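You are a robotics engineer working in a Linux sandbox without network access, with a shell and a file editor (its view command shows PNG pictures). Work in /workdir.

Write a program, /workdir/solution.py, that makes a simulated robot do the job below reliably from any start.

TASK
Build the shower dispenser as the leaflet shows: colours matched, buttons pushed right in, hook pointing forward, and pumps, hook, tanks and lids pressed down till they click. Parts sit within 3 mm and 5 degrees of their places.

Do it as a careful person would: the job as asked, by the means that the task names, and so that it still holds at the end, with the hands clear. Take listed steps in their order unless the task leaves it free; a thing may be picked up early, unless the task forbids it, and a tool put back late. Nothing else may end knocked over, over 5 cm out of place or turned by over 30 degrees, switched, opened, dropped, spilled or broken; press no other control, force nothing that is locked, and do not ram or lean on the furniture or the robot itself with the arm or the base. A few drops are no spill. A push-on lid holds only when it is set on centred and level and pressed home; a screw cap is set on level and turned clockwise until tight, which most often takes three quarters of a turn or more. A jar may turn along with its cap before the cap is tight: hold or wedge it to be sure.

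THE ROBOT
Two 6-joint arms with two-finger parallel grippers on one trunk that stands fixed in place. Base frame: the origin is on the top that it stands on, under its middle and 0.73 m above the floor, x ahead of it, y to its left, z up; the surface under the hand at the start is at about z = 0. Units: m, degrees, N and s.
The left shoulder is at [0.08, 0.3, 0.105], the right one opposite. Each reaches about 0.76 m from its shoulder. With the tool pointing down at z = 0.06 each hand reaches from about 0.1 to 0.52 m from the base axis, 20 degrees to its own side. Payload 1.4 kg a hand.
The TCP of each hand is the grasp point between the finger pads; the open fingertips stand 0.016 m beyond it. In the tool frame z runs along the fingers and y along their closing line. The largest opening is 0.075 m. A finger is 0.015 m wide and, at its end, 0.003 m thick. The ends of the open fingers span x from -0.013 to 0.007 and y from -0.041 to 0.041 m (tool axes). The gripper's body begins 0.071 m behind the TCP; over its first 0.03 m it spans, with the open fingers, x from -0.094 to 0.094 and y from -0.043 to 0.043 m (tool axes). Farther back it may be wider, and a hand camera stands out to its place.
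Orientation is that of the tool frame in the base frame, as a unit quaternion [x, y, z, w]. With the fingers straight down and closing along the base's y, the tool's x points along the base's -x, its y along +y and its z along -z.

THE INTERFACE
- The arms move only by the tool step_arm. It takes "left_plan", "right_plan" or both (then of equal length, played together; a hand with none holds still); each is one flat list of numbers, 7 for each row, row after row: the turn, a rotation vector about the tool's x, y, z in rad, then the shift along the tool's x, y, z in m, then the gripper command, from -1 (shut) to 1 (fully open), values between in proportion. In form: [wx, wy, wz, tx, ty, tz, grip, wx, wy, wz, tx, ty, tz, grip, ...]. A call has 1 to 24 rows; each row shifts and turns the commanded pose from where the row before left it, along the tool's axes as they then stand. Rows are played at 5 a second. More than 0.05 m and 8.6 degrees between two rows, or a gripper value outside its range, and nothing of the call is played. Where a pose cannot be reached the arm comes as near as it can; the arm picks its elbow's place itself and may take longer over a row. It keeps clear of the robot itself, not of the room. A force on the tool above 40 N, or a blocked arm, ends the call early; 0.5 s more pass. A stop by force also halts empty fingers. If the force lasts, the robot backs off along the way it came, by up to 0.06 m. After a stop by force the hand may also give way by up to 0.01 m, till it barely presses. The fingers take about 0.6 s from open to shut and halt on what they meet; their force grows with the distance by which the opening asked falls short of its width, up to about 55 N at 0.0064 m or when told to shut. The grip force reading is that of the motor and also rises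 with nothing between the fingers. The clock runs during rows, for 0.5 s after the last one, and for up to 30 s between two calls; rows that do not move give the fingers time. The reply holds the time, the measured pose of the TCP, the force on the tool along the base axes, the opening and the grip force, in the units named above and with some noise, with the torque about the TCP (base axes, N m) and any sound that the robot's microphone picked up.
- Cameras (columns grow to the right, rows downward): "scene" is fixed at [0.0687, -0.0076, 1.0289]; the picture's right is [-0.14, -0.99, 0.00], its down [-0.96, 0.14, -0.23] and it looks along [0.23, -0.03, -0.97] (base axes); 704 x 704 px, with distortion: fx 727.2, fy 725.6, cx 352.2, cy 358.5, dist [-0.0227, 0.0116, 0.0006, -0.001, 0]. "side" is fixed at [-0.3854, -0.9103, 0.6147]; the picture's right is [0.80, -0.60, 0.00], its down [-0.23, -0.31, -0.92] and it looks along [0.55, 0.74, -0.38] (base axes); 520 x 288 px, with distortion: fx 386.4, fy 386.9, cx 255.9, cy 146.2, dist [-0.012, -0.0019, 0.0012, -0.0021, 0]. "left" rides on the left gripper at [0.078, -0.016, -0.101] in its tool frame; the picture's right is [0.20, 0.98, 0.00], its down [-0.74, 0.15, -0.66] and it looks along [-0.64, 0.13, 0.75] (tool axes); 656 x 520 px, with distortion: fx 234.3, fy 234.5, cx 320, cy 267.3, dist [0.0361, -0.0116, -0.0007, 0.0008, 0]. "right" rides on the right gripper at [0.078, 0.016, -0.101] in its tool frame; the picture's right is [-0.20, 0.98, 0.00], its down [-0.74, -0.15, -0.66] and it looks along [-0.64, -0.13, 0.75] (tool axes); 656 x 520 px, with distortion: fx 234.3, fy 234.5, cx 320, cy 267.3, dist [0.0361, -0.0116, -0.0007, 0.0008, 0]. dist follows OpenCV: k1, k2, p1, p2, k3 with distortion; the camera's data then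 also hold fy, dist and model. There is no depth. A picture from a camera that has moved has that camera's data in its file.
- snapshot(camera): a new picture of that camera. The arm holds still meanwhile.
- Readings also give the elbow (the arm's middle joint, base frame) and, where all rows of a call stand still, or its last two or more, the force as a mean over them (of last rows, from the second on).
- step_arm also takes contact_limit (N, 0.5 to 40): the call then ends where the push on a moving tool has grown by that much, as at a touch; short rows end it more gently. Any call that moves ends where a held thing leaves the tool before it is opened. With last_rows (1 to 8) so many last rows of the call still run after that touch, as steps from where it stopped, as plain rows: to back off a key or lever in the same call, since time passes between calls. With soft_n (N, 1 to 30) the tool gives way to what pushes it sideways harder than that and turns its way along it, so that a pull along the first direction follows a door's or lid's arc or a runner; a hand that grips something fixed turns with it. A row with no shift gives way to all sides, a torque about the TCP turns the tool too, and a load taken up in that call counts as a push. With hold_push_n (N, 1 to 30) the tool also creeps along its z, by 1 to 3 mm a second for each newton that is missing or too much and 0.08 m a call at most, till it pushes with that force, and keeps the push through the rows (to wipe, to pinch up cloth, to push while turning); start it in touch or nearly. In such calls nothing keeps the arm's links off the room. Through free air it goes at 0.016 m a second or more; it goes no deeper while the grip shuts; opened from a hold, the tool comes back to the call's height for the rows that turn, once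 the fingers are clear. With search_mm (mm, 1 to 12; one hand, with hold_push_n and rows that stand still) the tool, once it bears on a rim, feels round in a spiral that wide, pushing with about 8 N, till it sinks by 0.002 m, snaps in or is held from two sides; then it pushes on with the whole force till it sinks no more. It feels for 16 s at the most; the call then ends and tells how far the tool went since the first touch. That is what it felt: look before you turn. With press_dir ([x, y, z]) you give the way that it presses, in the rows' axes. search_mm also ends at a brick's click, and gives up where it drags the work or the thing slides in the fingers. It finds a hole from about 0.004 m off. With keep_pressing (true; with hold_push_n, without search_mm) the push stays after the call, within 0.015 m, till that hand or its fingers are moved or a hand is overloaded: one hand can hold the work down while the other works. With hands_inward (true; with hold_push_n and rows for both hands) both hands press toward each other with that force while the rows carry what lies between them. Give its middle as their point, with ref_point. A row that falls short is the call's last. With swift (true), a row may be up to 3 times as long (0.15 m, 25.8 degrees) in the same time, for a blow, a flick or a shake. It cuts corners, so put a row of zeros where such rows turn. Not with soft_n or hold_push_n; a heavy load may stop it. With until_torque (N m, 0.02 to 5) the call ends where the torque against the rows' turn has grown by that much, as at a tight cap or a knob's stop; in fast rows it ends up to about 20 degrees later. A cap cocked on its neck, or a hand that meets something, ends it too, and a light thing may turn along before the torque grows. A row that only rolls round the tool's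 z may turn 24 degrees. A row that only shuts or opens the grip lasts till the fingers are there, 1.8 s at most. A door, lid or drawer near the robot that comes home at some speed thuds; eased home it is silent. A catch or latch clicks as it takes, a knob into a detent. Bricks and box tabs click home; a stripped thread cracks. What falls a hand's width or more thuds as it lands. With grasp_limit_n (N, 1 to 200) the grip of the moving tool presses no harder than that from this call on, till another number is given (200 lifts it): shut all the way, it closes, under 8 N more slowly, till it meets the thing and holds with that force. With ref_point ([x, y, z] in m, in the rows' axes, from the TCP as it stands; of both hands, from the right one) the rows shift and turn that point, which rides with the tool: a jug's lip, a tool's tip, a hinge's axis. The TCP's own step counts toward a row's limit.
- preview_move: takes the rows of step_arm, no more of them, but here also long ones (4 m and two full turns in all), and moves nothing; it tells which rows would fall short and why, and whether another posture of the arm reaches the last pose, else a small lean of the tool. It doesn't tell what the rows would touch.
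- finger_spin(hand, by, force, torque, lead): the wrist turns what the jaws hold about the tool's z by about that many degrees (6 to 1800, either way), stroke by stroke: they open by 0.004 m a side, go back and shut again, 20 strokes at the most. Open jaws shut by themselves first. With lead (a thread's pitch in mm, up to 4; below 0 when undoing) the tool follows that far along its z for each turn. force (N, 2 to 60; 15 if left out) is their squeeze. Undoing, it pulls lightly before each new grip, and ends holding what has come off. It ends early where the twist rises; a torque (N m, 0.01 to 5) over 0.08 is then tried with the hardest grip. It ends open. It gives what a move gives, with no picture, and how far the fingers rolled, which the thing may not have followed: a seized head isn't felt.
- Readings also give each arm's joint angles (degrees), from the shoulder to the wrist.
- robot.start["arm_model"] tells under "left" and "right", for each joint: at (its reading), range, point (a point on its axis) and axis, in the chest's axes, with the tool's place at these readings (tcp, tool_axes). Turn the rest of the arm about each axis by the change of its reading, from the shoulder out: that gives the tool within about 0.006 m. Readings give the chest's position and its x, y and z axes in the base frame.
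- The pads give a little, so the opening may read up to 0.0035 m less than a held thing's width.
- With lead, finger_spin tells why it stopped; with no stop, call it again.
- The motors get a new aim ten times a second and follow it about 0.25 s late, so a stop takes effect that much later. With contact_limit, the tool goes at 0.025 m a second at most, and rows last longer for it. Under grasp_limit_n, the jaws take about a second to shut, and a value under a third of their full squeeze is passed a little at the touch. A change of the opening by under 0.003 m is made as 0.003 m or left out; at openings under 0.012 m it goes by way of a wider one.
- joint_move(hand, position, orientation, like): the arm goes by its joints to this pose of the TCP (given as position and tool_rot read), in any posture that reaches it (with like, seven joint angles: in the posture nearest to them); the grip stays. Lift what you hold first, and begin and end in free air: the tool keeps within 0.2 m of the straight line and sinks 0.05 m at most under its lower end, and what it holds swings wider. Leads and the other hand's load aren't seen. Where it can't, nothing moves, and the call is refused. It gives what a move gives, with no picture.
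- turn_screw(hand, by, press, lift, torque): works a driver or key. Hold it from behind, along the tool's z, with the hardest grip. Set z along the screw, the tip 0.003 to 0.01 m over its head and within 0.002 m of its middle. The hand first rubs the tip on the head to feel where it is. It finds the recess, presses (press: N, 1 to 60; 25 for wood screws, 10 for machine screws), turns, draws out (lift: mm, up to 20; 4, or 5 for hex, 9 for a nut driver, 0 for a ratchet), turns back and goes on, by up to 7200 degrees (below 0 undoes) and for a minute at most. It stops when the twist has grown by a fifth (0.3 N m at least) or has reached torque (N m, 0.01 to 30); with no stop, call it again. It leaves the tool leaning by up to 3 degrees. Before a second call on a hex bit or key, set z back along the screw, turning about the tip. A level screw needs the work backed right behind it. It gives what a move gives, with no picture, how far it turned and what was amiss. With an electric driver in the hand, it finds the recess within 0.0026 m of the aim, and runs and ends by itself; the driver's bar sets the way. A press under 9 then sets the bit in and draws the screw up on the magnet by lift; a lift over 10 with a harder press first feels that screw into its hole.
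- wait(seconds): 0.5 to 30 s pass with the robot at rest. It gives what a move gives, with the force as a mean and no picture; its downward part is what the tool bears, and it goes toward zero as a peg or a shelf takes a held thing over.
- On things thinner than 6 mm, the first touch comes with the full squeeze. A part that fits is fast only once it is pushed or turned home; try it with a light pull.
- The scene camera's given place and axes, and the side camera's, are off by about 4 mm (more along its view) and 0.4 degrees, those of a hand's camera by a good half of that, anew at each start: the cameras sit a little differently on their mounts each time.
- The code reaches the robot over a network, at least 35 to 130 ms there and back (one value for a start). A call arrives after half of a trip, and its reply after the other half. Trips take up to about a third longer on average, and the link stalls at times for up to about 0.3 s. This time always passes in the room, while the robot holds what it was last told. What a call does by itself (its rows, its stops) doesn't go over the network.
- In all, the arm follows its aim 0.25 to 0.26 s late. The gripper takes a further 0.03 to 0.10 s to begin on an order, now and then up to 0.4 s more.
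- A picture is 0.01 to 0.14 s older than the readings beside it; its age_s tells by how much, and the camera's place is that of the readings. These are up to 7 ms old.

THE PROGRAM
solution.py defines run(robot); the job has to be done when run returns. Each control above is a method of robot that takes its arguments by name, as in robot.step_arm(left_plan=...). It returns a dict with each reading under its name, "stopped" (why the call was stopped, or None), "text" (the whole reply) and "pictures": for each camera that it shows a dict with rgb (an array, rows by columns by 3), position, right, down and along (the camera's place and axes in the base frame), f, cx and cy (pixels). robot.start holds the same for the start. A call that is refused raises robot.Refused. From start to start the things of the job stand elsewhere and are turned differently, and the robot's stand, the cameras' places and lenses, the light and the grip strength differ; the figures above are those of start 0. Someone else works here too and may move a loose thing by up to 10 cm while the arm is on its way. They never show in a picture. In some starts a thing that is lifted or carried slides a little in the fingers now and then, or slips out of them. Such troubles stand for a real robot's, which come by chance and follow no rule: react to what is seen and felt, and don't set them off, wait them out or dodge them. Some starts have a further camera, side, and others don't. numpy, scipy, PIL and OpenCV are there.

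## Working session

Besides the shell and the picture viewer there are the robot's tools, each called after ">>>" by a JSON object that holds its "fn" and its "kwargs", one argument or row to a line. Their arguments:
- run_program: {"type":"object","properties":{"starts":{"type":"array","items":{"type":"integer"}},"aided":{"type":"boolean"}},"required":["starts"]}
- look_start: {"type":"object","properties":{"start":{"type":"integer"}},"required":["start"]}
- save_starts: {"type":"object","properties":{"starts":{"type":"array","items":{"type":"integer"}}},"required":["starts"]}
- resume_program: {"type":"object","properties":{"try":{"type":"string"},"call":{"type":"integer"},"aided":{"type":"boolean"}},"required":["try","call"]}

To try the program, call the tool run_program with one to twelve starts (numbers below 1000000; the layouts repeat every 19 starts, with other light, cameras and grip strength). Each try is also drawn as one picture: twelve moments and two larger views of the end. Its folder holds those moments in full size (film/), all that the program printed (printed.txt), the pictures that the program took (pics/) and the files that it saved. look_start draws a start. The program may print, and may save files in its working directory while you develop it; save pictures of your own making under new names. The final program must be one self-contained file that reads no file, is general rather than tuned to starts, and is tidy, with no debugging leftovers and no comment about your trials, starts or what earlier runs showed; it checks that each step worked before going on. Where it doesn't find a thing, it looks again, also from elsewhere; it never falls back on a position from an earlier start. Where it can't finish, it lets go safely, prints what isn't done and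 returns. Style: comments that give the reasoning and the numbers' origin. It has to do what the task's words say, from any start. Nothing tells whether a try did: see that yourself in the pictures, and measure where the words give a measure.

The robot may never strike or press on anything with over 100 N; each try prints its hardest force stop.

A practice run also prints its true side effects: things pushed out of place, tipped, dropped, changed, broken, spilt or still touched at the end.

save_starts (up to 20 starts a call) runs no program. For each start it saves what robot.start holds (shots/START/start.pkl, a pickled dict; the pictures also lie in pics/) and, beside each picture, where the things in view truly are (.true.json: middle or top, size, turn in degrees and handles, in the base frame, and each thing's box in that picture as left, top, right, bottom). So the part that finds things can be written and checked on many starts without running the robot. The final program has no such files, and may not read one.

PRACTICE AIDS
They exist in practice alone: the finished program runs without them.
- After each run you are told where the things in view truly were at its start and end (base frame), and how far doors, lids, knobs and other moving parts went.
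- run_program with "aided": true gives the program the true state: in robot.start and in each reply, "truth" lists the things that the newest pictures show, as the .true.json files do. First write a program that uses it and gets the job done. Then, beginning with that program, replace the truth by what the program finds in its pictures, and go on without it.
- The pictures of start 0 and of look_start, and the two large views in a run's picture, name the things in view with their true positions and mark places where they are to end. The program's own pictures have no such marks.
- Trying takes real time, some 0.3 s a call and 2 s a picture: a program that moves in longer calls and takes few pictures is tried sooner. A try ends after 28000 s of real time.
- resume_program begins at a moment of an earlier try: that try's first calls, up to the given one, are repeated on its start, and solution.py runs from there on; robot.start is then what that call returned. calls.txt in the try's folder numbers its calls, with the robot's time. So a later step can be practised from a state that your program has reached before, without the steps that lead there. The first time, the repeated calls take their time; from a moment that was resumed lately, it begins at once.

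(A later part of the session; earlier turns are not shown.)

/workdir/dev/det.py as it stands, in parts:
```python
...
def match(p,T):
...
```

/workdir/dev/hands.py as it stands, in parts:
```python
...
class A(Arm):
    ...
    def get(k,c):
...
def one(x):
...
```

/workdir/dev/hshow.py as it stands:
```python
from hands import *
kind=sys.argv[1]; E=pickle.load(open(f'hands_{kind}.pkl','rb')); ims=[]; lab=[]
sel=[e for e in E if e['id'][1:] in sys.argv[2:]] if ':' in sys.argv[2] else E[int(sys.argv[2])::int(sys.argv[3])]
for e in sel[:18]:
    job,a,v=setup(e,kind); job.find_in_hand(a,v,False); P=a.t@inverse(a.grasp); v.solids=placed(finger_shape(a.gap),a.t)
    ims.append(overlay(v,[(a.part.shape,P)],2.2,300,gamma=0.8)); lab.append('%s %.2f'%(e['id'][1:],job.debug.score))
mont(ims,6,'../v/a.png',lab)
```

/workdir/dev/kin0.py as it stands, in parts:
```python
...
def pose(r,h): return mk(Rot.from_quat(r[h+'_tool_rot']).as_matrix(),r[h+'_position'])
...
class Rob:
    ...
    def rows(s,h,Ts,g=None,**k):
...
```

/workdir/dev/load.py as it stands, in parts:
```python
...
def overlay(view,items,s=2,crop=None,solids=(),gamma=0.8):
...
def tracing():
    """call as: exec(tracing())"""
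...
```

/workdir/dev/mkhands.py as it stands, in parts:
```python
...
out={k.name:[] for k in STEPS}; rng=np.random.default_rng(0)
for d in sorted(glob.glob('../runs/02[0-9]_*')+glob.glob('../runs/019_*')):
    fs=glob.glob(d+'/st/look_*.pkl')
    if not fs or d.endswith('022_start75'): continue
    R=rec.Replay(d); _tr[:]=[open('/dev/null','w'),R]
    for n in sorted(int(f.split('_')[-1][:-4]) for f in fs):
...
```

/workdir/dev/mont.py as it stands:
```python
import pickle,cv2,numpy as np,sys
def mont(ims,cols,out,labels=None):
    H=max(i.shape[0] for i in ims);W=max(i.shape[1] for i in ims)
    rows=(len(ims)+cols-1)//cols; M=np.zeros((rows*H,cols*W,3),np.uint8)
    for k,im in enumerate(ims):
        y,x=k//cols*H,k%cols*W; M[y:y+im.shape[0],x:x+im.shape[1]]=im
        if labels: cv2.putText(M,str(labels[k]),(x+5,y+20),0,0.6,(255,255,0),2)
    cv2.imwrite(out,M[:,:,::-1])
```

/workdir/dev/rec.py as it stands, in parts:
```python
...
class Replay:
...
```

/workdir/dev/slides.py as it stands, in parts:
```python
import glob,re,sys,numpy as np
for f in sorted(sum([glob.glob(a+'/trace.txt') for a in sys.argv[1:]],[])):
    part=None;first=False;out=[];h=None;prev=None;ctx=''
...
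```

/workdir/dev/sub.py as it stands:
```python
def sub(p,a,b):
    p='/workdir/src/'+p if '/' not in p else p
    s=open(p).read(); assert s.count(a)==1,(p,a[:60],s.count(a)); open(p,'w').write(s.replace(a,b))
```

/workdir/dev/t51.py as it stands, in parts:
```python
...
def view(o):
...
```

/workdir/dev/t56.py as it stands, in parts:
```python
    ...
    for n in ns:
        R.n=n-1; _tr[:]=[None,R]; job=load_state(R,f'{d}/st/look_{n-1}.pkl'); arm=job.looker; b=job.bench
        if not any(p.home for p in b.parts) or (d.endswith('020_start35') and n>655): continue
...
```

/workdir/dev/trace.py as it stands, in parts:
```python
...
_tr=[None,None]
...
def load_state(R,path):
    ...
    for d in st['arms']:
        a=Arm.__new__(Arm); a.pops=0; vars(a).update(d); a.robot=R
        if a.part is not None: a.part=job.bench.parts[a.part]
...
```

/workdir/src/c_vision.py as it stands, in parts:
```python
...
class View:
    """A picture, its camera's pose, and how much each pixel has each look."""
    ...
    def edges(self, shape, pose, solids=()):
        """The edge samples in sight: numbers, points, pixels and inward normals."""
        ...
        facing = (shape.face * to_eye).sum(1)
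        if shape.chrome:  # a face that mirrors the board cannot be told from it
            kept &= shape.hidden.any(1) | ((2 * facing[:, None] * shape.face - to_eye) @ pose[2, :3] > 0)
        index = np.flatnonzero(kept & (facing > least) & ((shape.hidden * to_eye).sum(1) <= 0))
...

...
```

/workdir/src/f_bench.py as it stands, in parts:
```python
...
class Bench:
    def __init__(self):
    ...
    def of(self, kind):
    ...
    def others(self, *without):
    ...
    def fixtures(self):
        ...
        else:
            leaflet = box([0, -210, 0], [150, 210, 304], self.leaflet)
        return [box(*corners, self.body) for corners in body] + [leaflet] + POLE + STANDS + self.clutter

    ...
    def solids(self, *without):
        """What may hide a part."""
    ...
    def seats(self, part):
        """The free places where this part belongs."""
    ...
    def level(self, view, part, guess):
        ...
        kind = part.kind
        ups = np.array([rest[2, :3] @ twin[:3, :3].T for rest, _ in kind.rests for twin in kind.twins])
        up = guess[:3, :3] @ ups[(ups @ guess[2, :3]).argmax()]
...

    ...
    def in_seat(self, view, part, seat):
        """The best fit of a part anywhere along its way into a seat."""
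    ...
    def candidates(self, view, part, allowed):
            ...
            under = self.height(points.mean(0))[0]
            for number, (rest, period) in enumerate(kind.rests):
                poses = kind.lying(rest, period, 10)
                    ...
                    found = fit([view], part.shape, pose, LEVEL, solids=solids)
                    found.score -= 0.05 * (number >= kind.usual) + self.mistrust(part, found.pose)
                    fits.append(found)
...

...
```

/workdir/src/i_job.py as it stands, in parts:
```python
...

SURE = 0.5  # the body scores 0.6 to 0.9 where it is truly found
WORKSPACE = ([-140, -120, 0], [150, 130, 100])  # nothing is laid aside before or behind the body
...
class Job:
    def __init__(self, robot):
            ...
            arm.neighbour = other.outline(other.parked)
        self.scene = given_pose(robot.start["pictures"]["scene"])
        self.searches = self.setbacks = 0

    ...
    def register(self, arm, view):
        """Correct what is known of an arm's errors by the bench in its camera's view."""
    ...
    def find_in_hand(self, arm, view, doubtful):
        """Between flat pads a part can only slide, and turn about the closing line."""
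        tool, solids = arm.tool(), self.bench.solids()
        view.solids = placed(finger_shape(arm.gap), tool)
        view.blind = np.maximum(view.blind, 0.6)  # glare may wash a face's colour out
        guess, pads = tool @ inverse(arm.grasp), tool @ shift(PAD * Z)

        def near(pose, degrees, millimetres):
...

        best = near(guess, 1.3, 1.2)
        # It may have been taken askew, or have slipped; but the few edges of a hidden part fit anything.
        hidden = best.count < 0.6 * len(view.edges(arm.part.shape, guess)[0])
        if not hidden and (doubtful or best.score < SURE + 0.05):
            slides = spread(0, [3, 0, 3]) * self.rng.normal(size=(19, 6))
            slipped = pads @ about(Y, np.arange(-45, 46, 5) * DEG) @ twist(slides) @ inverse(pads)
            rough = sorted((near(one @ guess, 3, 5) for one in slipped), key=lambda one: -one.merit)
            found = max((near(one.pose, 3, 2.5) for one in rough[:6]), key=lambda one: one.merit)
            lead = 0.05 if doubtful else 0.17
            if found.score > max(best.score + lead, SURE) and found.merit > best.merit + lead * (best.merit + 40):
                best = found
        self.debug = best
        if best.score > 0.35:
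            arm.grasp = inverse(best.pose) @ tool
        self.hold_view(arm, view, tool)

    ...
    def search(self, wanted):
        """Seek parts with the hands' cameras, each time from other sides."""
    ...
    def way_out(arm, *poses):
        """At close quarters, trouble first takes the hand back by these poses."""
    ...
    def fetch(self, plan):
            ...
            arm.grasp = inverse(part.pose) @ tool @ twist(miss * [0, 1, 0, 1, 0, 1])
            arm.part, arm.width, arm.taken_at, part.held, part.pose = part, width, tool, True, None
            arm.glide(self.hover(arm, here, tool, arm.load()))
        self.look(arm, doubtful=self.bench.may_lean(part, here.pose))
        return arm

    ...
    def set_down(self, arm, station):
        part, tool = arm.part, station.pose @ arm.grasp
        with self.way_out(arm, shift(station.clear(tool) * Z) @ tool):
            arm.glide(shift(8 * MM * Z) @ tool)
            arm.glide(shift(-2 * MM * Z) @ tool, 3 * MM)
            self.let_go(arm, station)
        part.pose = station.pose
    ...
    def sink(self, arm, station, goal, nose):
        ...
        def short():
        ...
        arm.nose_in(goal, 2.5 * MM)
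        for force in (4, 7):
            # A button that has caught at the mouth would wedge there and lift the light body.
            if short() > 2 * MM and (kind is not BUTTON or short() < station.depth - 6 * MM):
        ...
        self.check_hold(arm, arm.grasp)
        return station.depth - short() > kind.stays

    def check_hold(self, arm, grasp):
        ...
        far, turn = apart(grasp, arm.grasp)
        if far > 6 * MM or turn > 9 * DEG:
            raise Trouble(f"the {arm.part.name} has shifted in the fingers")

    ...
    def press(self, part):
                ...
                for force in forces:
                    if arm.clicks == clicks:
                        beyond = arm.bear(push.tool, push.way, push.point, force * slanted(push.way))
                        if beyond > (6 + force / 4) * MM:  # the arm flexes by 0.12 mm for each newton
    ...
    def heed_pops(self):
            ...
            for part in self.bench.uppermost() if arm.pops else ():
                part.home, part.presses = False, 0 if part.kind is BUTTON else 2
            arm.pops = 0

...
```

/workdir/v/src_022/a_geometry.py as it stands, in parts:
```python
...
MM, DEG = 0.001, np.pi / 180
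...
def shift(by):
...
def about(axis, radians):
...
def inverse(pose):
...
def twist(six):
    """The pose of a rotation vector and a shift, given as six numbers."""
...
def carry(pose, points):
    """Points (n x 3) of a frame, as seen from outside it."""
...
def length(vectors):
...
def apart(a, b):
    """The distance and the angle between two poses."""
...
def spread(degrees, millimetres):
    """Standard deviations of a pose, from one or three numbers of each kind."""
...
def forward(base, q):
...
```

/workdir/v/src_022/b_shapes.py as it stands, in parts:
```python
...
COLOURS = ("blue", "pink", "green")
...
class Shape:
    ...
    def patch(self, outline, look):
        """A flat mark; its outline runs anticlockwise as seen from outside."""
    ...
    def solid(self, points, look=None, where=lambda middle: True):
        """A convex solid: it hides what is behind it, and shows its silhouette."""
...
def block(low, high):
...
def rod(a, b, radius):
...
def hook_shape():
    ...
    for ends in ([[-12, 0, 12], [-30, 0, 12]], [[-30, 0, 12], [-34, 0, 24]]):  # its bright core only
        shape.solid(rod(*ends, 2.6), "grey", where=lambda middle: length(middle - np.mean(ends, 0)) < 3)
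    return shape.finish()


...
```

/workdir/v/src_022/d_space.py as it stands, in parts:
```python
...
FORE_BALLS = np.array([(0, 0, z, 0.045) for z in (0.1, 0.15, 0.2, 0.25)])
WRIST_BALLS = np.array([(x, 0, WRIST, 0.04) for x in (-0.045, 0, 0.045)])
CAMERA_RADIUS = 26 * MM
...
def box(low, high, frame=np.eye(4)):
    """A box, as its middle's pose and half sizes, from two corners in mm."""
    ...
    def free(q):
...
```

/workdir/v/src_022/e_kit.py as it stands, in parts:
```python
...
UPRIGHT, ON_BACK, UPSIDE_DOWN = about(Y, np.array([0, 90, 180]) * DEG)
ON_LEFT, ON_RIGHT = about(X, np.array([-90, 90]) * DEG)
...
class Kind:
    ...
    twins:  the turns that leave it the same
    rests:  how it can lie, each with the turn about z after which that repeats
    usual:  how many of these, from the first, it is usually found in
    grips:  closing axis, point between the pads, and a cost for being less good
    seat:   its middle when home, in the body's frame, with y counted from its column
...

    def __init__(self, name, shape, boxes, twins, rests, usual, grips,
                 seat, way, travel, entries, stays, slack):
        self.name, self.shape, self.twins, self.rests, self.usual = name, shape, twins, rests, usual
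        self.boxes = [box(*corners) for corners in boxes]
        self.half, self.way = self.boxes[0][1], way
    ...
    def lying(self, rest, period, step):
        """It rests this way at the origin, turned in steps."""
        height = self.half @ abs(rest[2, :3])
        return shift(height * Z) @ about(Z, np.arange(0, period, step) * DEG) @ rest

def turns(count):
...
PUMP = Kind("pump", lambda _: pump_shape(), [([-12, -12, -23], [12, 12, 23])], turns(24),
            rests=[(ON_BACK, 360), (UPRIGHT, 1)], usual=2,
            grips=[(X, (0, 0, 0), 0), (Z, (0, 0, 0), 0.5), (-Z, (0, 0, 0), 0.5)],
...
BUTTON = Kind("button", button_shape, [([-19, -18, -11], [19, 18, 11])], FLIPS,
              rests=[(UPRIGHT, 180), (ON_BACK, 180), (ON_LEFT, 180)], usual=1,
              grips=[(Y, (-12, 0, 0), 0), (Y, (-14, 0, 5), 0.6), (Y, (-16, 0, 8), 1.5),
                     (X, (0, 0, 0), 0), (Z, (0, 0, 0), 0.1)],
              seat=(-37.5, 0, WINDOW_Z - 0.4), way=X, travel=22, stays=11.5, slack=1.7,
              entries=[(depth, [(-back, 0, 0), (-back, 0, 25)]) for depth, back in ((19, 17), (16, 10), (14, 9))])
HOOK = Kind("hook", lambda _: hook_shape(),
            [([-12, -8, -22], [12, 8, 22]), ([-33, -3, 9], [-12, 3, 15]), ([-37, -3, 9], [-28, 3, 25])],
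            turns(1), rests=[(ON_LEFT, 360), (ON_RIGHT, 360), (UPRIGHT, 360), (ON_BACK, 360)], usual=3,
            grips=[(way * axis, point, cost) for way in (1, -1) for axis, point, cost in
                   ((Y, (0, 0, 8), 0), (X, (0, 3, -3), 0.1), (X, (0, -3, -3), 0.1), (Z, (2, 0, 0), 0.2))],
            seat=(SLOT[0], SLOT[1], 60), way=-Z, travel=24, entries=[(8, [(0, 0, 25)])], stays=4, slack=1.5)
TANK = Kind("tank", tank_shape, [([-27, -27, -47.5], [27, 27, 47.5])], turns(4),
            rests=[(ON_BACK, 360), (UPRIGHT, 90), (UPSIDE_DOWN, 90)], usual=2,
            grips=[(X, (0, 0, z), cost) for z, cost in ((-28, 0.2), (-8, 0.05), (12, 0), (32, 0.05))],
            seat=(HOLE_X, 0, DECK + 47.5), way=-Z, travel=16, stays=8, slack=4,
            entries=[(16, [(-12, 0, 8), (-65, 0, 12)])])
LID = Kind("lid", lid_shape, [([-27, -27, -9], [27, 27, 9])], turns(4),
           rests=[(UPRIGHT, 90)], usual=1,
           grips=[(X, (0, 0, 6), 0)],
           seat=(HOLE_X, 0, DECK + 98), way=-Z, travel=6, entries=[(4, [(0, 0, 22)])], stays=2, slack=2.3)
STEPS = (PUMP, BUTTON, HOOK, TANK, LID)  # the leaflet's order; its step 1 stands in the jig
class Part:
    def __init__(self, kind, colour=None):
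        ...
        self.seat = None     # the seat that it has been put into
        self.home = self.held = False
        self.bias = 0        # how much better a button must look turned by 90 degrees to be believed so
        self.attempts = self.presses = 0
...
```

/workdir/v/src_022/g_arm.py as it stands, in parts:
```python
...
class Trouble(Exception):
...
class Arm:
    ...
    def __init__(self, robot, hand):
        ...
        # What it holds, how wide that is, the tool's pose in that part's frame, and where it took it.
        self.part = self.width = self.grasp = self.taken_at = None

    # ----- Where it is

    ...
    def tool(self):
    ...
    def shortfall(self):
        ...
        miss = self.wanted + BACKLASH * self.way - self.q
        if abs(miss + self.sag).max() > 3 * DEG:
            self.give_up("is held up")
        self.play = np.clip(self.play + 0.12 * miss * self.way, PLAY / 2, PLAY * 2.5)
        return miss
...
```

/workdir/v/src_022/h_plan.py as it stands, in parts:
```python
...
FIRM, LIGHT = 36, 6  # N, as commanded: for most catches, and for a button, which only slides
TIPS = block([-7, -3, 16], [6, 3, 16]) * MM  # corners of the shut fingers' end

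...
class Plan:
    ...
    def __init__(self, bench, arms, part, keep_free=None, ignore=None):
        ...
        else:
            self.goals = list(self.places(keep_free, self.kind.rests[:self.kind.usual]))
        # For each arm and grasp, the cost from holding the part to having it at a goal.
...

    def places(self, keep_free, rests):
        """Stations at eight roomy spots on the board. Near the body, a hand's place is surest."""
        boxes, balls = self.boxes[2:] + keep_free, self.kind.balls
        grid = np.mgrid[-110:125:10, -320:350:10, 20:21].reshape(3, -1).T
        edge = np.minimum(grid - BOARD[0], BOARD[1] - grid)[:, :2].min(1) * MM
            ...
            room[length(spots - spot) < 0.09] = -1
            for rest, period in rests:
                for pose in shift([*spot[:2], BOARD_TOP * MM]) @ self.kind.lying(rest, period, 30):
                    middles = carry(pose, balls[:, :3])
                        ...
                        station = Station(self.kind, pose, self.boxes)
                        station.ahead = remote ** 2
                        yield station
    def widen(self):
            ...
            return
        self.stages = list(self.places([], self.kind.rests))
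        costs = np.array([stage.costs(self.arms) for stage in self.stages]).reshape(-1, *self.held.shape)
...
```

```bash
cd /workdir/dev; python3 - <<'E'
from sub import sub
sub('b_shapes.py','''        shape.solid(rod(*ends, 2.6), "grey", where=lambda middle: length(middle - np.mean(ends, 0)) < 3)
''','''        shape.solid(rod(*ends, 2.6), "grey", where=lambda middle: length(middle - np.mean(ends, 0)) < 3)
    shape.patch(rod(*ends, 3)[12:], "grey")  # its cut end
''')
sub('c_vision.py','''        if shape.chrome:  # a face that mirrors the board cannot be told from it
''','''        if shape.chrome and not self.blind.all():  # by its hue, a face that mirrors the board is board
''')
sub('i_job.py','''        view.blind = np.maximum(view.blind, 0.6)  # glare may wash a face's colour out
''','''        # Glare may wash a face's colour out, and chrome shows only faint steps in brightness.
        view.blind = np.maximum(view.blind, BL if arm.part.kind is HOOK else 0.6)
''')
sub('i_job.py','''        best = near(guess, 1.3, 1.2)
        # It may have been taken askew, or have slipped; but the few edges of a hidden part fit anything.
        hidden = best.count < 0.6 * len(view.edges(arm.part.shape, guess)[0])
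        if not hidden and (doubtful or best.score < SURE + 0.05):
            slides = spread(0, [3, 0, 3]) * self.rng.normal(size=(19, 6))
            slipped = pads @ about(Y, np.arange(-45, 46, 5) * DEG) @ twist(slides) @ inverse(pads)
            rough = sorted((near(one @ guess, 3, 5) for one in slipped), key=lambda one: -one.merit)
            found = max((near(one.pose, 3, 2.5) for one in rough[:6]), key=lambda one: one.merit)
            lead = 0.05 if doubtful else 0.17
            if found.score > max(best.score + lead, SURE) and found.merit > best.merit + lead * (best.merit + 40):
                best = found
''','''        def lead(one):
            """The farther a part would have slipped, the better it must fit there."""
            far, turn = apart(inverse(guess) @ pads, inverse(one.pose) @ pads)
            need = L0 + (far / MM + turn / DEG) * (0.001 if doubtful else L1)
            return min(one.score - best.score, (one.merit - best.merit) / best.count) - need

        best = near(guess, 1.3, 1.2)
        # It may have been taken askew, or have slipped; but the few edges of a hidden part fit anything.
        if best.count > 0.6 * len(view.edges(arm.part.shape, guess)[0]):
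            angles = np.arange(-45, 46, 5) if doubtful or best.score < SURE + 0.05 else np.arange(-12, 13, 3)
            slides = spread(0, [4, 0, 4]) * self.rng.normal(size=(len(angles), 6))
            slipped = pads @ about(Y, angles * DEG) @ twist(slides) @ inverse(pads)
            rough = sorted((near(one @ guess, 4, 5) for one in slipped), key=lead)
            found = max((near(one.pose, 3, 2.5) for one in rough[-4:]), key=lead)
            if found.score > SURE and lead(found) > 0:
                best = found
''')
sub('i_job.py','''SURE = 0.5 ''','''import os; BL, L0, L1 = (float(x) for x in os.environ.get("P", "2,0.04,0.005").split(","))
SURE = 0.5 ''')
E
for p in 1,0.04,0.005 2.5,0.04,0.005; do P=$p python3 hands.py hook 2; done; for k in pump button tank lid; do python3 hands.py $k; done
```

```text
hook 91 err [1.62 4.47] tilt [0.82 3.94] score [0.37 0.52 0.61] count [57. 67.] cpu 0.9
 off: 20.31:352(9,1,0.45) 20.31:358(5,1,0.66) 21.64:369(4,7,0.73) 22.66:419(2,6,0.71) 22.80:392(5,3,0.57) 22.80:420(8,16,0.53) 22.80:445(33,53,0.57) 22.80:452(30,57,0.32) 22.80:460(31,59,0.39) 22.80:471(30,57,0.30)
 slides found 0.30; scores of the missed [0.46 0.56 0.71]
hook 91 err [1.59 4.74] tilt [0.74 3.58] score [0.5 0.6 0.7] count [57. 65.] cpu 0.8
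 off: 20.31:352(9,1,0.58) 21.57:331(3,7,0.81) 22.80:369(5,4,0.63) 22.80:392(5,3,0.65) 22.80:400(5,3,0.64) 22.80:410(5,4,0.66) 22.80:420(8,16,0.59) 22.80:445(35,46,0.75) 22.80:452(31,56,0.36) 22.80:460(31,58,0.41) 22.80:471(32,56,0.52)
 slides found 0.37; scores of the missed [0.57 0.68 0.76]
pump 59 err [1.49 2.46] tilt [0.25 0.9 ] score [0.67 0.7  0.79] count [42.8 65. ] cpu 0.8
 off: 
 slides found 0.68; scores of the missed [0.64 0.69 0.82]
button 47 err [1.39 2.38] tilt [0. 0.] score [0.61 0.73 0.8 ] count [28.2 41. ] cpu 0.6
 off: 20.31:246(7,0,0.94)
 slides found 0.81; scores of the missed [0.4  0.63 0.79]
tank 61 err [0.95 2.25] tilt [0.34 1.47] score [0.38 0.58 0.69] count [ 50. 116.] cpu 1.1
 off: 
 slides found 0.75; scores of the missed [0.19 0.46 0.64]
lid 35 err [1.06 1.6 ] tilt [0.73 2.45] score [0.62 0.75 0.89] count [37.8 44. ] cpu 0.6
 off: 
 slides found 0.80; scores of the missed [0.76 0.86 0.87]
```

```bash
cd /workdir/dev; P=2,0.04,0.005 python3 hshow.py hook 20.31:346 20.31:348 20.31:352 20.31:358 21.57:331 21.64:369 22.66:419 22.80:352 22.80:356 22.80:392 22.80:416 22.80:445
```

```text
(no output)
```

View /workdir/v/a.png

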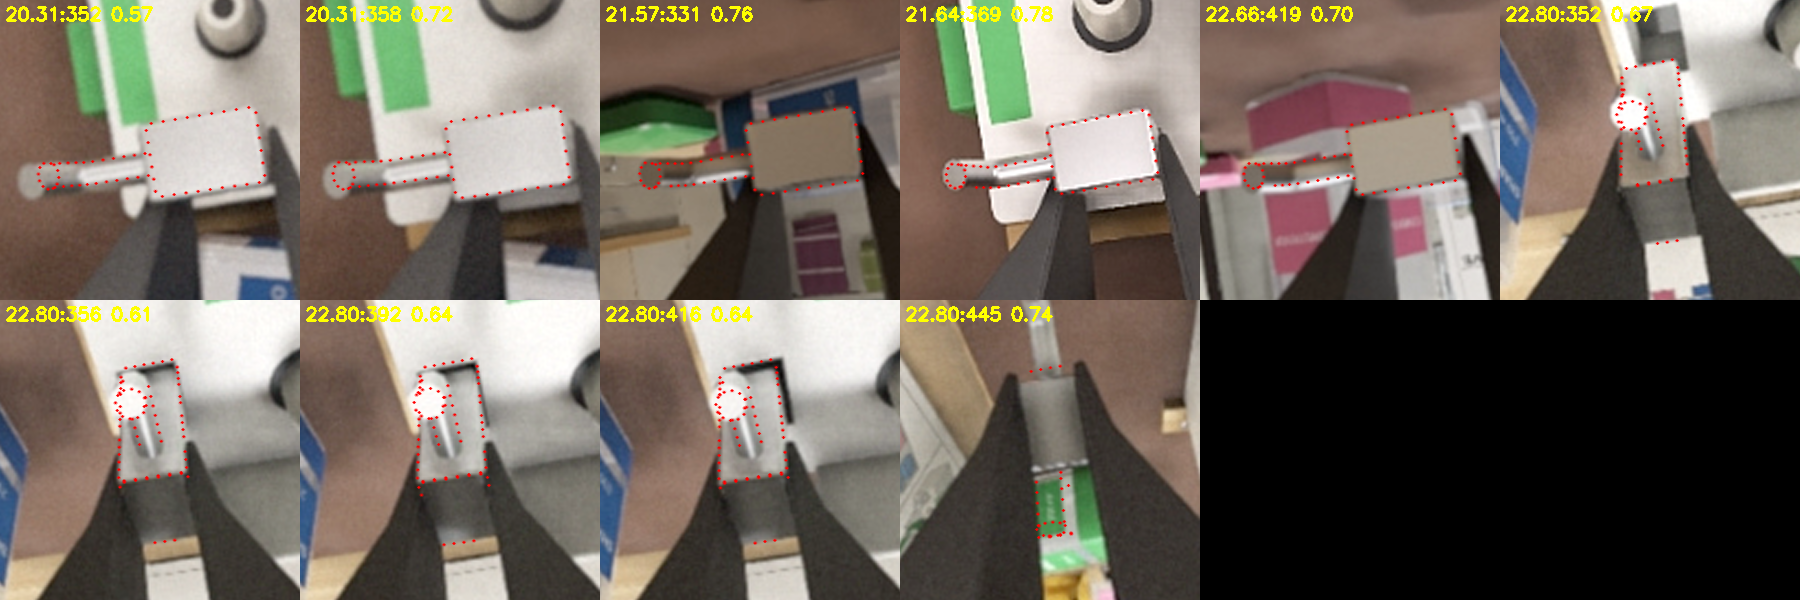

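```bash
cd /workdir/dev; sed -i "s/\[:700\])/[:520])/" hands.py; for p in 0.8,0.04,0.005 0.8,0.08,0.004 1.4,0.08,0.004; do echo $p; P=$p python3 hands.py hook 1; done
```

```text
0.8,0.04,0.005
hook 181 err [1.45 3.93] tilt [0.88 3.36] score [0.31 0.46 0.58] count [57. 65.] cpu 1.1
 off: 20.31:349(1,7,0.60) 20.31:355(9,1,0.52) 21.57:331(3,7,0.73) 21.64:350(5,1,0.66) 22.80:392(5,3,0.54) 22.80:405(6,5,0.32) 22.80:410(5,4,0.51) 22.80:420(8,16,0.52) 22.80:422(9,26,0.36) 22.80:445(31,57,0.22) 22.80:448(31,53,0.29) 22.80:452(30,57,0.31) 22.80:455(31,57,0.33) 22.80:460(31,59,0.36) 22.80:466(31,57,0.31) 22.80:471(30,57,0.30)
 slides found 0.31; scores of the missed [0.38 0.54 0.68]
0.8,0.08,0.004
hook 181 err [1.45 4.02] tilt [0.84 3.12] score [0.31 0.46 0.58] count [57. 65.] cpu 1.2
 off: 20.31:349(11,2,0.46) 20.31:352(10,1,0.43) 20.31:355(9,1,0.52) 20.31:358(8,1,0.54) 22.80:392(5,3,0.54) 22.80:405(6,5,0.32) 22.80:410(5,4,0.51) 22.80:420(8,16,0.52) 22.80:422(9,26,0.36) 22.80:445(31,57,0.22) 22.80:448(31,53,0.29) 22.80:452(30,57,0.31) 22.80:455(31,57,0.33) 22.80:460(31,59,0.36) 22.80:466(31,57,0.31) 22.80:471(30,57,0.30)
 slides found 0.25; scores of the missed [0.39 0.53 0.67]
1.4,0.08,0.004
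hook 181 err [1.55 4.41] tilt [0.79 3.47] score [0.36 0.55 0.64] count [57. 65.] cpu 1.0
 off: 20.31:352(9,1,0.52) 20.31:355(9,1,0.59) 20.31:358(8,1,0.62) 22.80:364(5,3,0.61) 22.80:387(7,4,0.46) 22.80:392(6,3,0.61) 22.80:410(5,4,0.60) 22.80:420(8,16,0.58) 22.80:422(9,26,0.45) 22.80:445(35,46,0.73) 22.80:448(32,53,0.35) 22.80:452(30,57,0.34) 22.80:455(30,56,0.36) 22.80:460(31,59,0.40) 22.80:466(31,57,0.34) 22.80:471(30,57,0.33)
 slides found 0.27; scores of the missed [0.48 0.59 0.73]
```

```bash
cd /workdir/dev; grep -n "BL\|L0\|L1" ../src/i_job.py; python3 - <<'E'
from sub import sub
sub('i_job.py','''view.blind = np.maximum(view.blind, BL if arm.part.kind is HOOK else 0.6)''','''view.blind = np.maximum(view.blind, BL)''')
E
export P=0.8,0.06,0.004; for k in pump button tank lid hook; do python3 hands.py $k; done; python3 - <<'E'
import pickle,numpy as np
res=pickle.load(open('/tmp/res_hands.pkl','rb'))
print(sorted([(round(r[1][2],2),r[0]) for r in res if not r[0].startswith('022.80')])[:8])
E
```

```text
7:import os; BL, L0, L1 = (float(x) for x in os.environ.get("P", "2,0.04,0.005").split(","))
109:        view.blind = np.maximum(view.blind, BL if arm.part.kind is HOOK else 0.6)
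119:            need = L0 + (far / MM + turn / DEG) * (0.001 if doubtful else L1)
pump 59 err [1.48 2.48] tilt [0.27 0.93] score [0.72 0.75 0.83] count [42.8 65. ] cpu 0.9
 off: 
 slides found 0.71; scores of the missed [0.67 0.73 0.86]
button 47 err [1.38 2.3 ] tilt [0. 0.] score [0.57 0.73 0.83] count [27. 41.] cpu 0.7
 off: 20.31:246(7,0,0.94) 20.35:277(5,0,0.57)
 slides found 0.70; scores of the missed [0.49 0.69 0.85]
tank 61 err [0.99 2.31] tilt [0.35 1.8 ] score [0.45 0.63 0.74] count [ 50. 116.] cpu 1.4
 off: 22.72:359(10,2,0.55)
 slides found 0.75; scores of the missed [0.28 0.63 0.77]
lid 35 err [1.07 1.64] tilt [0.73 2.41] score [0.62 0.75 0.89] count [37.8 44. ] cpu 0.7
 off: 
 slides found 0.69; scores of the missed [0.76 0.81 0.87]
hook 181 err [1.45 3.93] tilt [0.88 3.36] score [0.32 0.46 0.58] count [57. 65.] cpu 1.2
 off: 20.31:349(1,7,0.60) 20.31:355(9,1,0.52) 20.31:358(8,1,0.54) 21.57:331(3,7,0.72) 22.80:392(5,3,0.54) 22.80:405(6,5,0.32) 22.80:410(5,4,0.51) 22.80:420(8,16,0.52) 22.80:422(9,26,0.36) 22.80:445(38,41,0.63) 22.80:448(31,53,0.29) 22.80:452(30,57,0.31) 22.80:455(31,57,0.33) 22.80:460(31,59,0.36) 22.80:466(31,57,0.31) 22.80:471(30,57,0.30)
 slides found 0.28; scores of the missed [0.39 0.54 0.67]
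[(np.float64(0.39), '022.66:442'), (np.float64(0.4), '022.71:398'), (np.float64(0.41), '022.72:324'), (np.float64(0.43), '022.71:376'), (np.float64(0.43), '022.71:387'), (np.float64(0.45), '019.41:89'), (np.float64(0.45), '022.70:420'), (np.float64(0.45), '022.71:366')]
```

```bash
cd /workdir/dev; python3 - <<'E'
from sub import sub
sub('i_job.py','''view.blind = np.maximum(view.blind, BL)''','''view.blind = np.maximum(view.blind, 0.8 if chrome else 0.6)''')
sub('i_job.py','''import os; BL, L0, L1 = (float(x) for x in os.environ.get("P", "2,0.04,0.005").split(","))
''','')
sub('i_job.py','''need = L0 + (far / MM + turn / DEG) * (0.001 if doubtful else L1)''','''need = (0.08 if chrome else 0.04) + (far / MM + turn / DEG) * (0.001 if doubtful else 0.005)''')
sub('i_job.py','''        tool, solids = arm.tool(), self.bench.solids()
        view.solids''','''        tool, solids, chrome = arm.tool(), self.bench.solids(), arm.part.shape.chrome
        view.solids''')
sub('i_job.py','''        if best.count > 0.6 * len(view.edges(arm.part.shape, guess)[0]):
''','''        in_sight = best.count > 0.6 * len(view.edges(arm.part.shape, guess)[0])
        if in_sight:
''')
sub('i_job.py','''        if best.score > 0.35:
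            arm.grasp = inverse(best.pose) @ tool
''','''        if best.score > 0.37:  # where it truly is, a held part scores 0.4 or more
            arm.grasp, arm.unseen = inverse(best.pose) @ tool, 0
        else:
            arm.unseen += in_sight
''')
sub('i_job.py','''        if far > 6 * MM or turn > 9 * DEG:
            raise Trouble(f"the {arm.part.name} has shifted in the fingers")''','''        if far > 6 * MM or turn > 9 * DEG or arm.unseen > 1:
            raise Trouble(f"the {arm.part.name} has shifted in the fingers")''')
sub('g_arm.py','''        self.part = self.width = self.grasp = self.taken_at = None
''','''        self.part = self.width = self.grasp = self.taken_at = None
        self.unseen = self.landings = 0  # looks in a row that missed that part; tries to set it down
''')
sub('i_job.py','''            arm.part, arm.width, arm.taken_at, part.held, part.pose = part, width, tool, True, None
''','''            arm.part, arm.width, arm.taken_at, part.held, part.pose = part, width, tool, True, None
            arm.unseen = arm.landings = 0
''')
sub('i_job.py','''        with self.way_out(arm, shift(station.clear(tool) * Z) @ tool):
            arm.glide(shift(8 * MM * Z) @ tool)
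            arm.glide(shift(-2 * MM * Z) @ tool, 3 * MM)
''','''        # If it lands too soon in two places, it lies otherwise in the fingers than it seems.
        arm.landings += 1
        lower = arm.glide if arm.landings < 3 else arm.nose_in
        with self.way_out(arm, shift(station.clear(tool) * Z) @ tool):
            lower(shift(8 * MM * Z) @ tool, 8 * MM)
            lower(shift(-2 * MM * Z) @ tool, 3 * MM)
''')
sub('i_job.py','''        return station.depth - short() > kind.stays
''','''        beside = arm.aside(station.pose @ arm.grasp, station.out, carry(inverse(arm.grasp), kind.nose[None])[0])
        return station.depth - short() > kind.stays and beside < kind.slack + 2.5 * MM
''')
E
sed -i 's/a.pops=0; vars/a.pops=a.unseen=a.landings=0; vars/' trace.py
cat > mkseats.py <<'E'
"""collect the looks at a part in its seat: seats.pkl"""
from load import *
exec(tracing())
import re
load.save_state=lambda *a:None
out=[]
for d in sorted(glob.glob('../runs/02[0-9]_*')+glob.glob('../runs/019_*')):
    if not glob.glob(d+'/st/look_*.pkl') or d.endswith('022_start75'): continue
    todo=[];name=None
    for l in open(d+'/trace.txt'):
        m=re.search(r' push (\w+ \w+|hook|pump) (left|right)',l)
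        if m: name=m.group(1)
        m=re.match(r' *(\d+) +[\d.]+ +measure ([-\d.]+) (\S+) .* true \[(.*?)\] tilt (\d+)',l)
        if m and name=='hook': todo.append(m.groups()); name=None
    if not todo: continue
    R=rec.Replay(d); _tr[:]=[open('/dev/null','w'),R]
    for n,old,sc,true,tilt in todo[:4]:
        n=int(n); R.n=n-1; job=load_state(R,f'{d}/st/look_{n-1}.pkl'); arm=job.looker
        pic=R.L[n][2]['pictures'][arm.hand]; v=View(dict(pic,rgb=cv2.imdecode(pic['rgb'],1)),arm.mount); job.register(arm,v)
        out.append(dict(id='%s:%d'%(d.split('/')[-1].replace('_start','.'),n),pic=pic,pose=v.pose,solids=v.solids,body=job.bench.body,others=[(q.kind.name,q.colour,q.pose) for q in job.bench.others()],old=(old,sc),true=(float(true.split()[2])-61.5,int(tilt))))
pickle.dump(out,open('seats.pkl','wb')); print(len(out))
E
time python3 mkseats.py
```

```text
28
real	0m15.151s
user	0m13.583s
sys	0m1.227s
```

```bash
cd /workdir/dev; cat > seats.py <<'E'
from load import *
ims=[];lab=[];rows=[]
for e in pickle.load(open('seats.pkl','rb')):
    b=Bench(); b.body=e['body']; free=list(b.parts)
    for k,c,P in e['others']:
        p=[p for p in free if p.kind.name==k and p.colour==c][0]; free.remove(p); p.pose=P
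    hook=b.of(HOOK)[0]; seat=b.seats(hook)[0]; v=View(dict(e['pic'],rgb=cv2.imdecode(e['pic']['rgb'],1)),e['pose'],e['solids'])
    f=b.in_seat(v,hook,seat); proud=(f.pose[2,3]-seat[2,3])/MM
    rows.append('%s t%.0f/%d old %s %s new %.1f %.2f/%d'%(e['id'][1:],*e['true'],*e['old'],proud,f.score,f.count))
    ims.append(overlay(v,[(hook.shape,f.pose)],2,200)); lab.append(e['id'][1:])
for a,b_ in zip(rows[::2],rows[1::2]): print(a.ljust(58),b_)
mont(ims,10,'../v/a.png',lab)
E
python3 seats.py
```

```text
19.35:88 t2/0 old -0.6 0.64/46 new -0.6 0.56/89            19.38:70 t2/0 old 1.1 0.42/50 new 2.8 0.35/93
19.41:114 t2/0 old 12.1 0.47/45 new 2.9 0.42/72            19.47:120 t2/0 old 0.7 0.48/52 new 2.0 0.54/82
20.20:369 t2/0 old 0.4 0.44/52 new 0.9 0.48/100            20.24:348 t2/0 old -0.0 0.56/45 new -0.6 0.52/90
20.31:363 t2/0 old 1.0 0.36/50 new 0.9 0.42/97             20.35:374 t2/0 old -0.2 0.61/45 new -0.9 0.57/89
21.57:346 t2/0 old 2.6 0.40/50 new 4.1 0.38/93             21.59:308 t2/0 old 0.2 0.50/50 new 0.6 0.46/93
21.60:431 t2/0 old 12.3 0.59/45 new 1.0 0.55/72            21.63:388 t2/0 old 1.2 0.38/54 new 1.3 0.51/84
21.64:376 t2/0 old 1.3 0.44/50 new 1.0 0.46/95             22.65:338 t2/0 old 1.8 0.49/45 new 2.8 0.47/73
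22.66:447 t2/0 old 0.7 0.41/52 new 0.9 0.48/82             22.67:333 t2/0 old 0.1 0.60/46 new 0.0 0.56/89
22.68:367 t2/0 old 13.5 0.49/44 new 1.3 0.46/70            22.68:626 t0/0 old 12.6 0.62/44 new -0.2 0.58/70
22.68:638 t0/0 old -1.0 0.55/28 new -1.3 0.52/48           22.70:425 t2/0 old 0.5 0.41/53 new 2.3 0.48/84
22.71:405 t2/0 old -0.9 0.50/52 new -1.0 0.54/82           22.72:339 t2/0 old 0.7 0.44/50 new 0.6 0.37/93
22.73:335 t2/0 old 13.6 0.57/45 new 0.9 0.55/72            22.74:384 t2/0 old 1.5 0.46/49 new 1.4 0.48/93
22.80:475 t0/88 old 19.7 0.24/50 new 25.5 0.34/119         22.80:490 t0/88 old 19.7 0.22/52 new 9.2 0.26/89
22.80:503 t0/88 old 19.7 0.22/48 new 6.1 0.26/103          22.80:517 t0/88 old 23.1 0.41/41 new 24.0 0.43/79
```

View /workdir/v/a.png

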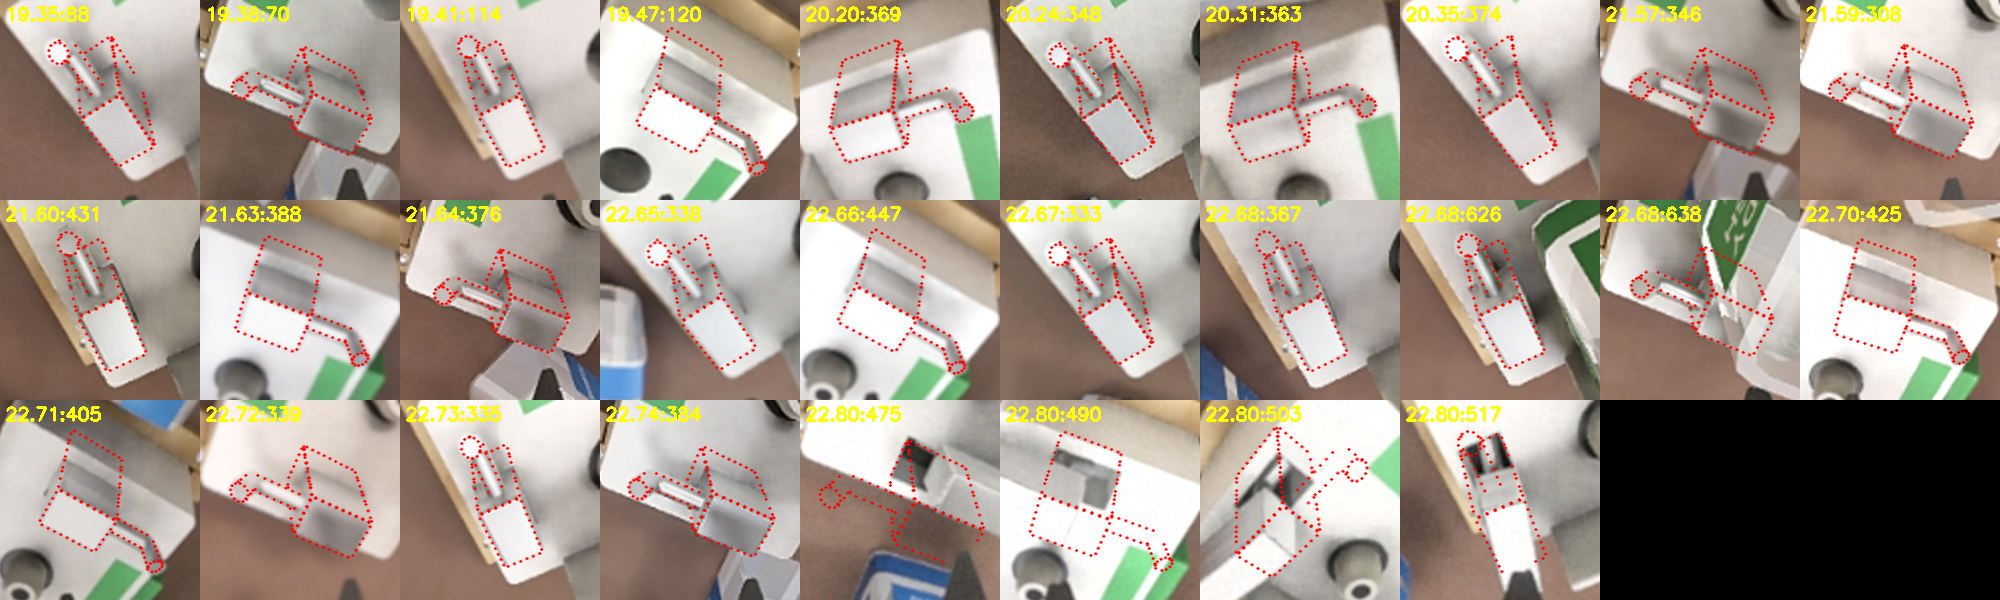

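```bash
cd /workdir/dev; python3 - <<'E'
from sub import sub
# tank clearance
sub('e_kit.py','''            entries=[(16, [(-12, 0, 8), (-65, 0, 12)])])''','''            # The arm may sag by 8 mm on the way, and the tank's edge must pass over the nozzle.
            entries=[(16, [(-12, 0, high), (-65, 0, high + 6)]) for high in (20, 12)])''')
# rests
sub('e_kit.py','''    rests:  how it can lie, each with the turn about z after which that repeats
    usual:  how many of these, from the first, it is usually found in
''','''    rests:  how it can lie, each with the turn about z after which that repeats, and a cost
            for being set down so: none for the usual ways, much for those that it only falls in
''')
sub('e_kit.py','''    def __init__(self, name, shape, boxes, twins, rests, usual, grips,
                 seat, way, travel, entries, stays, slack):
        self.name, self.shape, self.twins, self.rests, self.usual = name, shape, twins, rests, usual
''','''    def __init__(self, name, shape, boxes, twins, rests, grips, seat, way, travel, entries, stays, slack):
        self.name, self.shape, self.twins, self.rests = name, shape, twins, rests
        self.corners = shape(COLOURS[0]).corners
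''')
sub('e_kit.py','''        height = self.half @ abs(rest[2, :3])
        return shift(height * Z) @''','''        return shift(-carry(rest, self.corners)[:, 2].min() * Z) @''')
sub('e_kit.py','''rests=[(ON_BACK, 360), (UPRIGHT, 1)], usual=2,''','''rests=[(ON_BACK, 360, 0), (UPRIGHT, 1, 0)],''')
sub('e_kit.py','''rests=[(UPRIGHT, 180), (ON_BACK, 180), (ON_LEFT, 180)], usual=1,''','''rests=[(UPRIGHT, 180, 0), (ON_BACK, 180, 0.1), (ON_LEFT, 180, 0.1)],''')
sub('e_kit.py','''            turns(1), rests=[(ON_LEFT, 360), (ON_RIGHT, 360), (UPRIGHT, 360), (ON_BACK, 360)], usual=3,
''','''            turns(1), rests=[(ON_LEFT, 360, 0), (ON_RIGHT, 360, 0), (UPRIGHT, 360, 0), (ON_BACK, 360, 0.1),
                             (about(Y, -58 * DEG), 360, np.inf), (about(Y, 176 * DEG), 360, np.inf)],  # on its wire
''')
sub('e_kit.py','''rests=[(ON_BACK, 360), (UPRIGHT, 90), (UPSIDE_DOWN, 90)], usual=2,''','''rests=[(ON_BACK, 360, 0), (UPRIGHT, 90, 0), (UPSIDE_DOWN, 90, 0.1)],''')
sub('e_kit.py','''           rests=[(UPRIGHT, 90)], usual=1,
           grips=[(X, (0, 0, 6), 0)],
''','''           rests=[(UPRIGHT, 90, 0), (UPSIDE_DOWN, 90, np.inf), (ON_BACK, 360, 6)],
           grips=[(X, (0, 0, 6), 0), (X, (0, 0, 0), 1.5)],
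''')
sub('f_bench.py','''for rest, _ in kind.rests for twin''','''for rest, *_ in kind.rests for twin''')
sub('f_bench.py','''            for number, (rest, period) in enumerate(kind.rests):''','''            for rest, period, unusual in kind.rests:''')
sub('f_bench.py','''0.05 * (number >= kind.usual) + ''','''np.interp(unusual, (0, 0.1, 6), (0, 0.05, 0.1)) + ''')
sub('h_plan.py','''list(self.places(keep_free, self.kind.rests[:self.kind.usual]))''','''list(self.places(keep_free, 0))''')
sub('h_plan.py','''    def places(self, keep_free, rests):
        """Stations at eight roomy spots on the board. Near the body, a hand's place is surest."""
        boxes, balls = self.boxes[2:] + keep_free, self.kind.balls
''','''    def places(self, keep_free, most):
        """Stations at eight roomy spots on the board. Near the body, a hand's place is surest."""
        boxes, balls = self.boxes[2:] + keep_free + [box(*BEHIND, self.bench.body)], self.kind.balls
''')
sub('h_plan.py','''            for rest, period in rests:
''','''            for rest, period, unusual in (one for one in self.kind.rests if one[2] <= most):
''')
sub('h_plan.py','''station.ahead = remote ** 2''','''station.ahead = remote ** 2 + unusual''')
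sub('h_plan.py','''list(self.places([], self.kind.rests))''','''list(self.places([], 10))''')
sub('h_plan.py','''TIPS = block(''','''BEHIND = ([0, -100, 0], [150, 110, 100])  # of the body: a part that toppled there would be hard to take
TIPS = block(''')
# held-up by the tool's miss
sub('g_arm.py','''        if abs(miss + self.sag).max() > 3 * DEG:
            self.give_up("is held up")
        self.play = np.clip(self.play + 0.12 * miss * self.way,''','''        far, turn = apart(*forward(self.stand, [self.q, self.q + miss + self.sag]))
        if far > 18 * MM or turn > 4 * DEG:
            self.give_up("is held up")
        self.play = np.clip(self.play + 0.12 * miss * self.way,''')
sub('d_space.py','''for x in (-0.045, 0, 0.045)])''','''for x in (-0.06, -0.025, 0.01, 0.045)])''')
sub('f_bench.py','''leaflet = box([0, -210, 0], [150, 210, 304], self.leaflet)''','''leaflet = box([-5, -210, 0], [150, 210, 304], self.leaflet)''')
# lids
sub('i_job.py','''        for force in (4, 7):
''','''        for force in (4, 7, 10) if kind is LID else (4, 7):  # a lid is a tight fit from the start
''')
# after a pop, the first click is not the last
sub('i_job.py','''                    if arm.clicks == clicks:
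                        beyond''','''                    if arm.clicks == clicks or part.jolted:  # then the click may be of the part beneath
                        beyond''')
sub('i_job.py','''                part.home, part.presses = False, 0 if part.kind is BUTTON else 2
''','''                part.home, part.jolted, part.presses = False, True, 0 if part.kind is BUTTON else 2
''')
sub('e_kit.py','''        self.home = self.held = False
''','''        self.home = self.held = self.jolted = False
''')
E
grep -n "usual" ../src/*.py t5[67].py ghost.py | grep -v unusual; cat ghost.py | head -70
```

```text
../src/e_kit.py:19:            for being set down so: none for the usual ways, much for those that it only falls in
"""python3 ghost.py first last [mover]: the job's planning on made-up layouts, with ideal hands"""
from det import *
import collections
class Fake:
    start=pickle.load(open('../shots/0/start.pkl','rb'))
    class Refused(Exception): pass
LAY=[json.load(open(f'../shots/{s}/pics/000_scene.true.json'))['things'] for s in range(19)]
def bodyof(T): return np.array([t for t in T if t['name']=='dispenser body'][0]['centre'])*[1,1,0]
def free(b,p,pose):
    B=p.kind.balls; pts=carry(pose,np.vstack([p.shape.corners,B[:,:3]]))
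    if box_gaps(pts,0,b.obstacles(p)[2:]).min()<1*MM: return False
    mine=[(pose@q,h) for q,h in p.kind.boxes]
    return all(box_gaps(o.corners(),0,mine).min()>MM for o in b.others(p))
def ground(b,p,pose):
    g=b.height(pose[:3,3])[0]; c=carry(pose,p.shape.corners)
    if g==0 and b.height(c).max()>0: return None
    return shift((g-c[:,2].min())*Z)@pose
def layout(seed):
    rng=np.random.default_rng(seed); b=Bench(); b.body=shift(bodyof(LAY[rng.integers(19)]))
    b.leaflet=b.body@shift([rng.uniform(.172,.185),rng.uniform(-.05,.1),0])@about(Z,rng.normal()*2.5*DEG)@LEAFLET_LEAN
    b.clutter=[box([30,440,0],[190,590,60],b.body)]
    for p in sorted(b.parts,key=lambda p:-p.kind.half.prod()):
        while p.pose is None:
            T=LAY[rng.integers(19)]; c=match(p,T)
            if not c: continue
            t=c[min(b.of(PUMP).index(p),len(c)-1) if p.kind is PUMP else 0]
            rest=UPRIGHT if min(t['tilt'],180-t['tilt'])<45 else p.kind.rests[rng.integers(2) if p.kind is HOOK else 0][0]
            pose=ground(b,p,shift((np.array(t['centre'])-bodyof(T))*[1,1,0]+b.body[:3,3]+rng.normal(size=3)*[.012,.012,0])@about(Z,rng.uniform(0,7))@rest)
            if pose is not None and free(b,p,pose): p.pose=pose
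    return b,rng
class Ghost(Job):
    def __init__(s,seed):
        Job.__init__(s,Fake); s.bench,s.dice=layout(seed); s.log=[]; s.n=0; s.worst=0
        for a in s.arms: a.wanted=a.q=a.parked.copy()
    def begin(s): pass
    def survey(s): pass
    def inspect(s): pass
    def look_at(s,*a): return []
    def look(s,*a,**k): pass
    def report(s,t): s.log.append('T:%s'%t); assert isinstance(t,Trouble),t
    def move(s,arm,goal,extra=()):
        arm.travel=lambda w:None
        if not ROUTES: return
        Job.move(s,arm,goal,extra); arm.wanted=arm.q=goal
    def press(s,p):
        push=s.best_push(p)
        if not np.isfinite(push.cost): raise Trouble('no room to press '+p.name)
        if push.cost>5: s.log.append('press %s %.1f'%(p.name,push.cost))
        s.park(but=push.arm); push.arm.opening=push.gap; s.move(push.arm,push.arm.solve(push.before(push.rise))); p.arrive(); s.park()
    def fetch(s,plan):
        p=plan.part; cost,arm,tool,j,here=plan.pick()
        if not np.isfinite(cost): raise Trouble('no way %s %s up%s'%(p.name,np.round(carry(inverse(s.bench.body),p.pose[None,:3,3])[0]/MM),np.round(p.pose[2,:3])))
        own=here.options(arm,p.kind.grasps[j][None],p.kind.widths[j][None])[1].min()
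        if own>3: s.log.append('tight %s %.1f'%(p.name,own))
        s.park(but=arm); arm.opening=here.opening(arm,tool,p.kind.widths[j]); s.move(arm,arm.solve(s.hover(arm,here,tool)))
        arm.grasp,arm.width,arm.taken_at,arm.part,p.pose,p.held=p.kind.grasps[j],p.kind.widths[j],tool,p,None,True
        arm.opening=0; arm.wanted=arm.q=arm.solve(s.hover(arm,here,tool,arm.load())); s.n+=1
        return arm
    def deliver(s,plan,arm):
        st=plan.place(arm); p=arm.part; tool=st.pose@arm.grasp
        try: s.move(arm,arm.solve(s.hover(arm,st,tool,arm.load()) if st.seat is None else shift(st.lead[-1])@tool))
        finally: p.pose,p.seat,p.held,arm.part=st.pose,st.seat,False,None
        if st.seat is not None and st.ahead: s.log.append('entry%d %s'%(st.ahead/2,p.name))
        arm.opening=st.opening(arm,tool,arm.width); arm.wanted=arm.q=arm.solve(s.hover(arm,st,tool)); s.park()
        if not ROUTES: arm.wanted=arm.q=arm.parked
        return st
ROUTES='routes' in sys.argv
if __name__=='__main__':
    for seed in range(int(sys.argv[1]),int(sys.argv[2])):
        t=time.time(); j=Ghost(seed)
```

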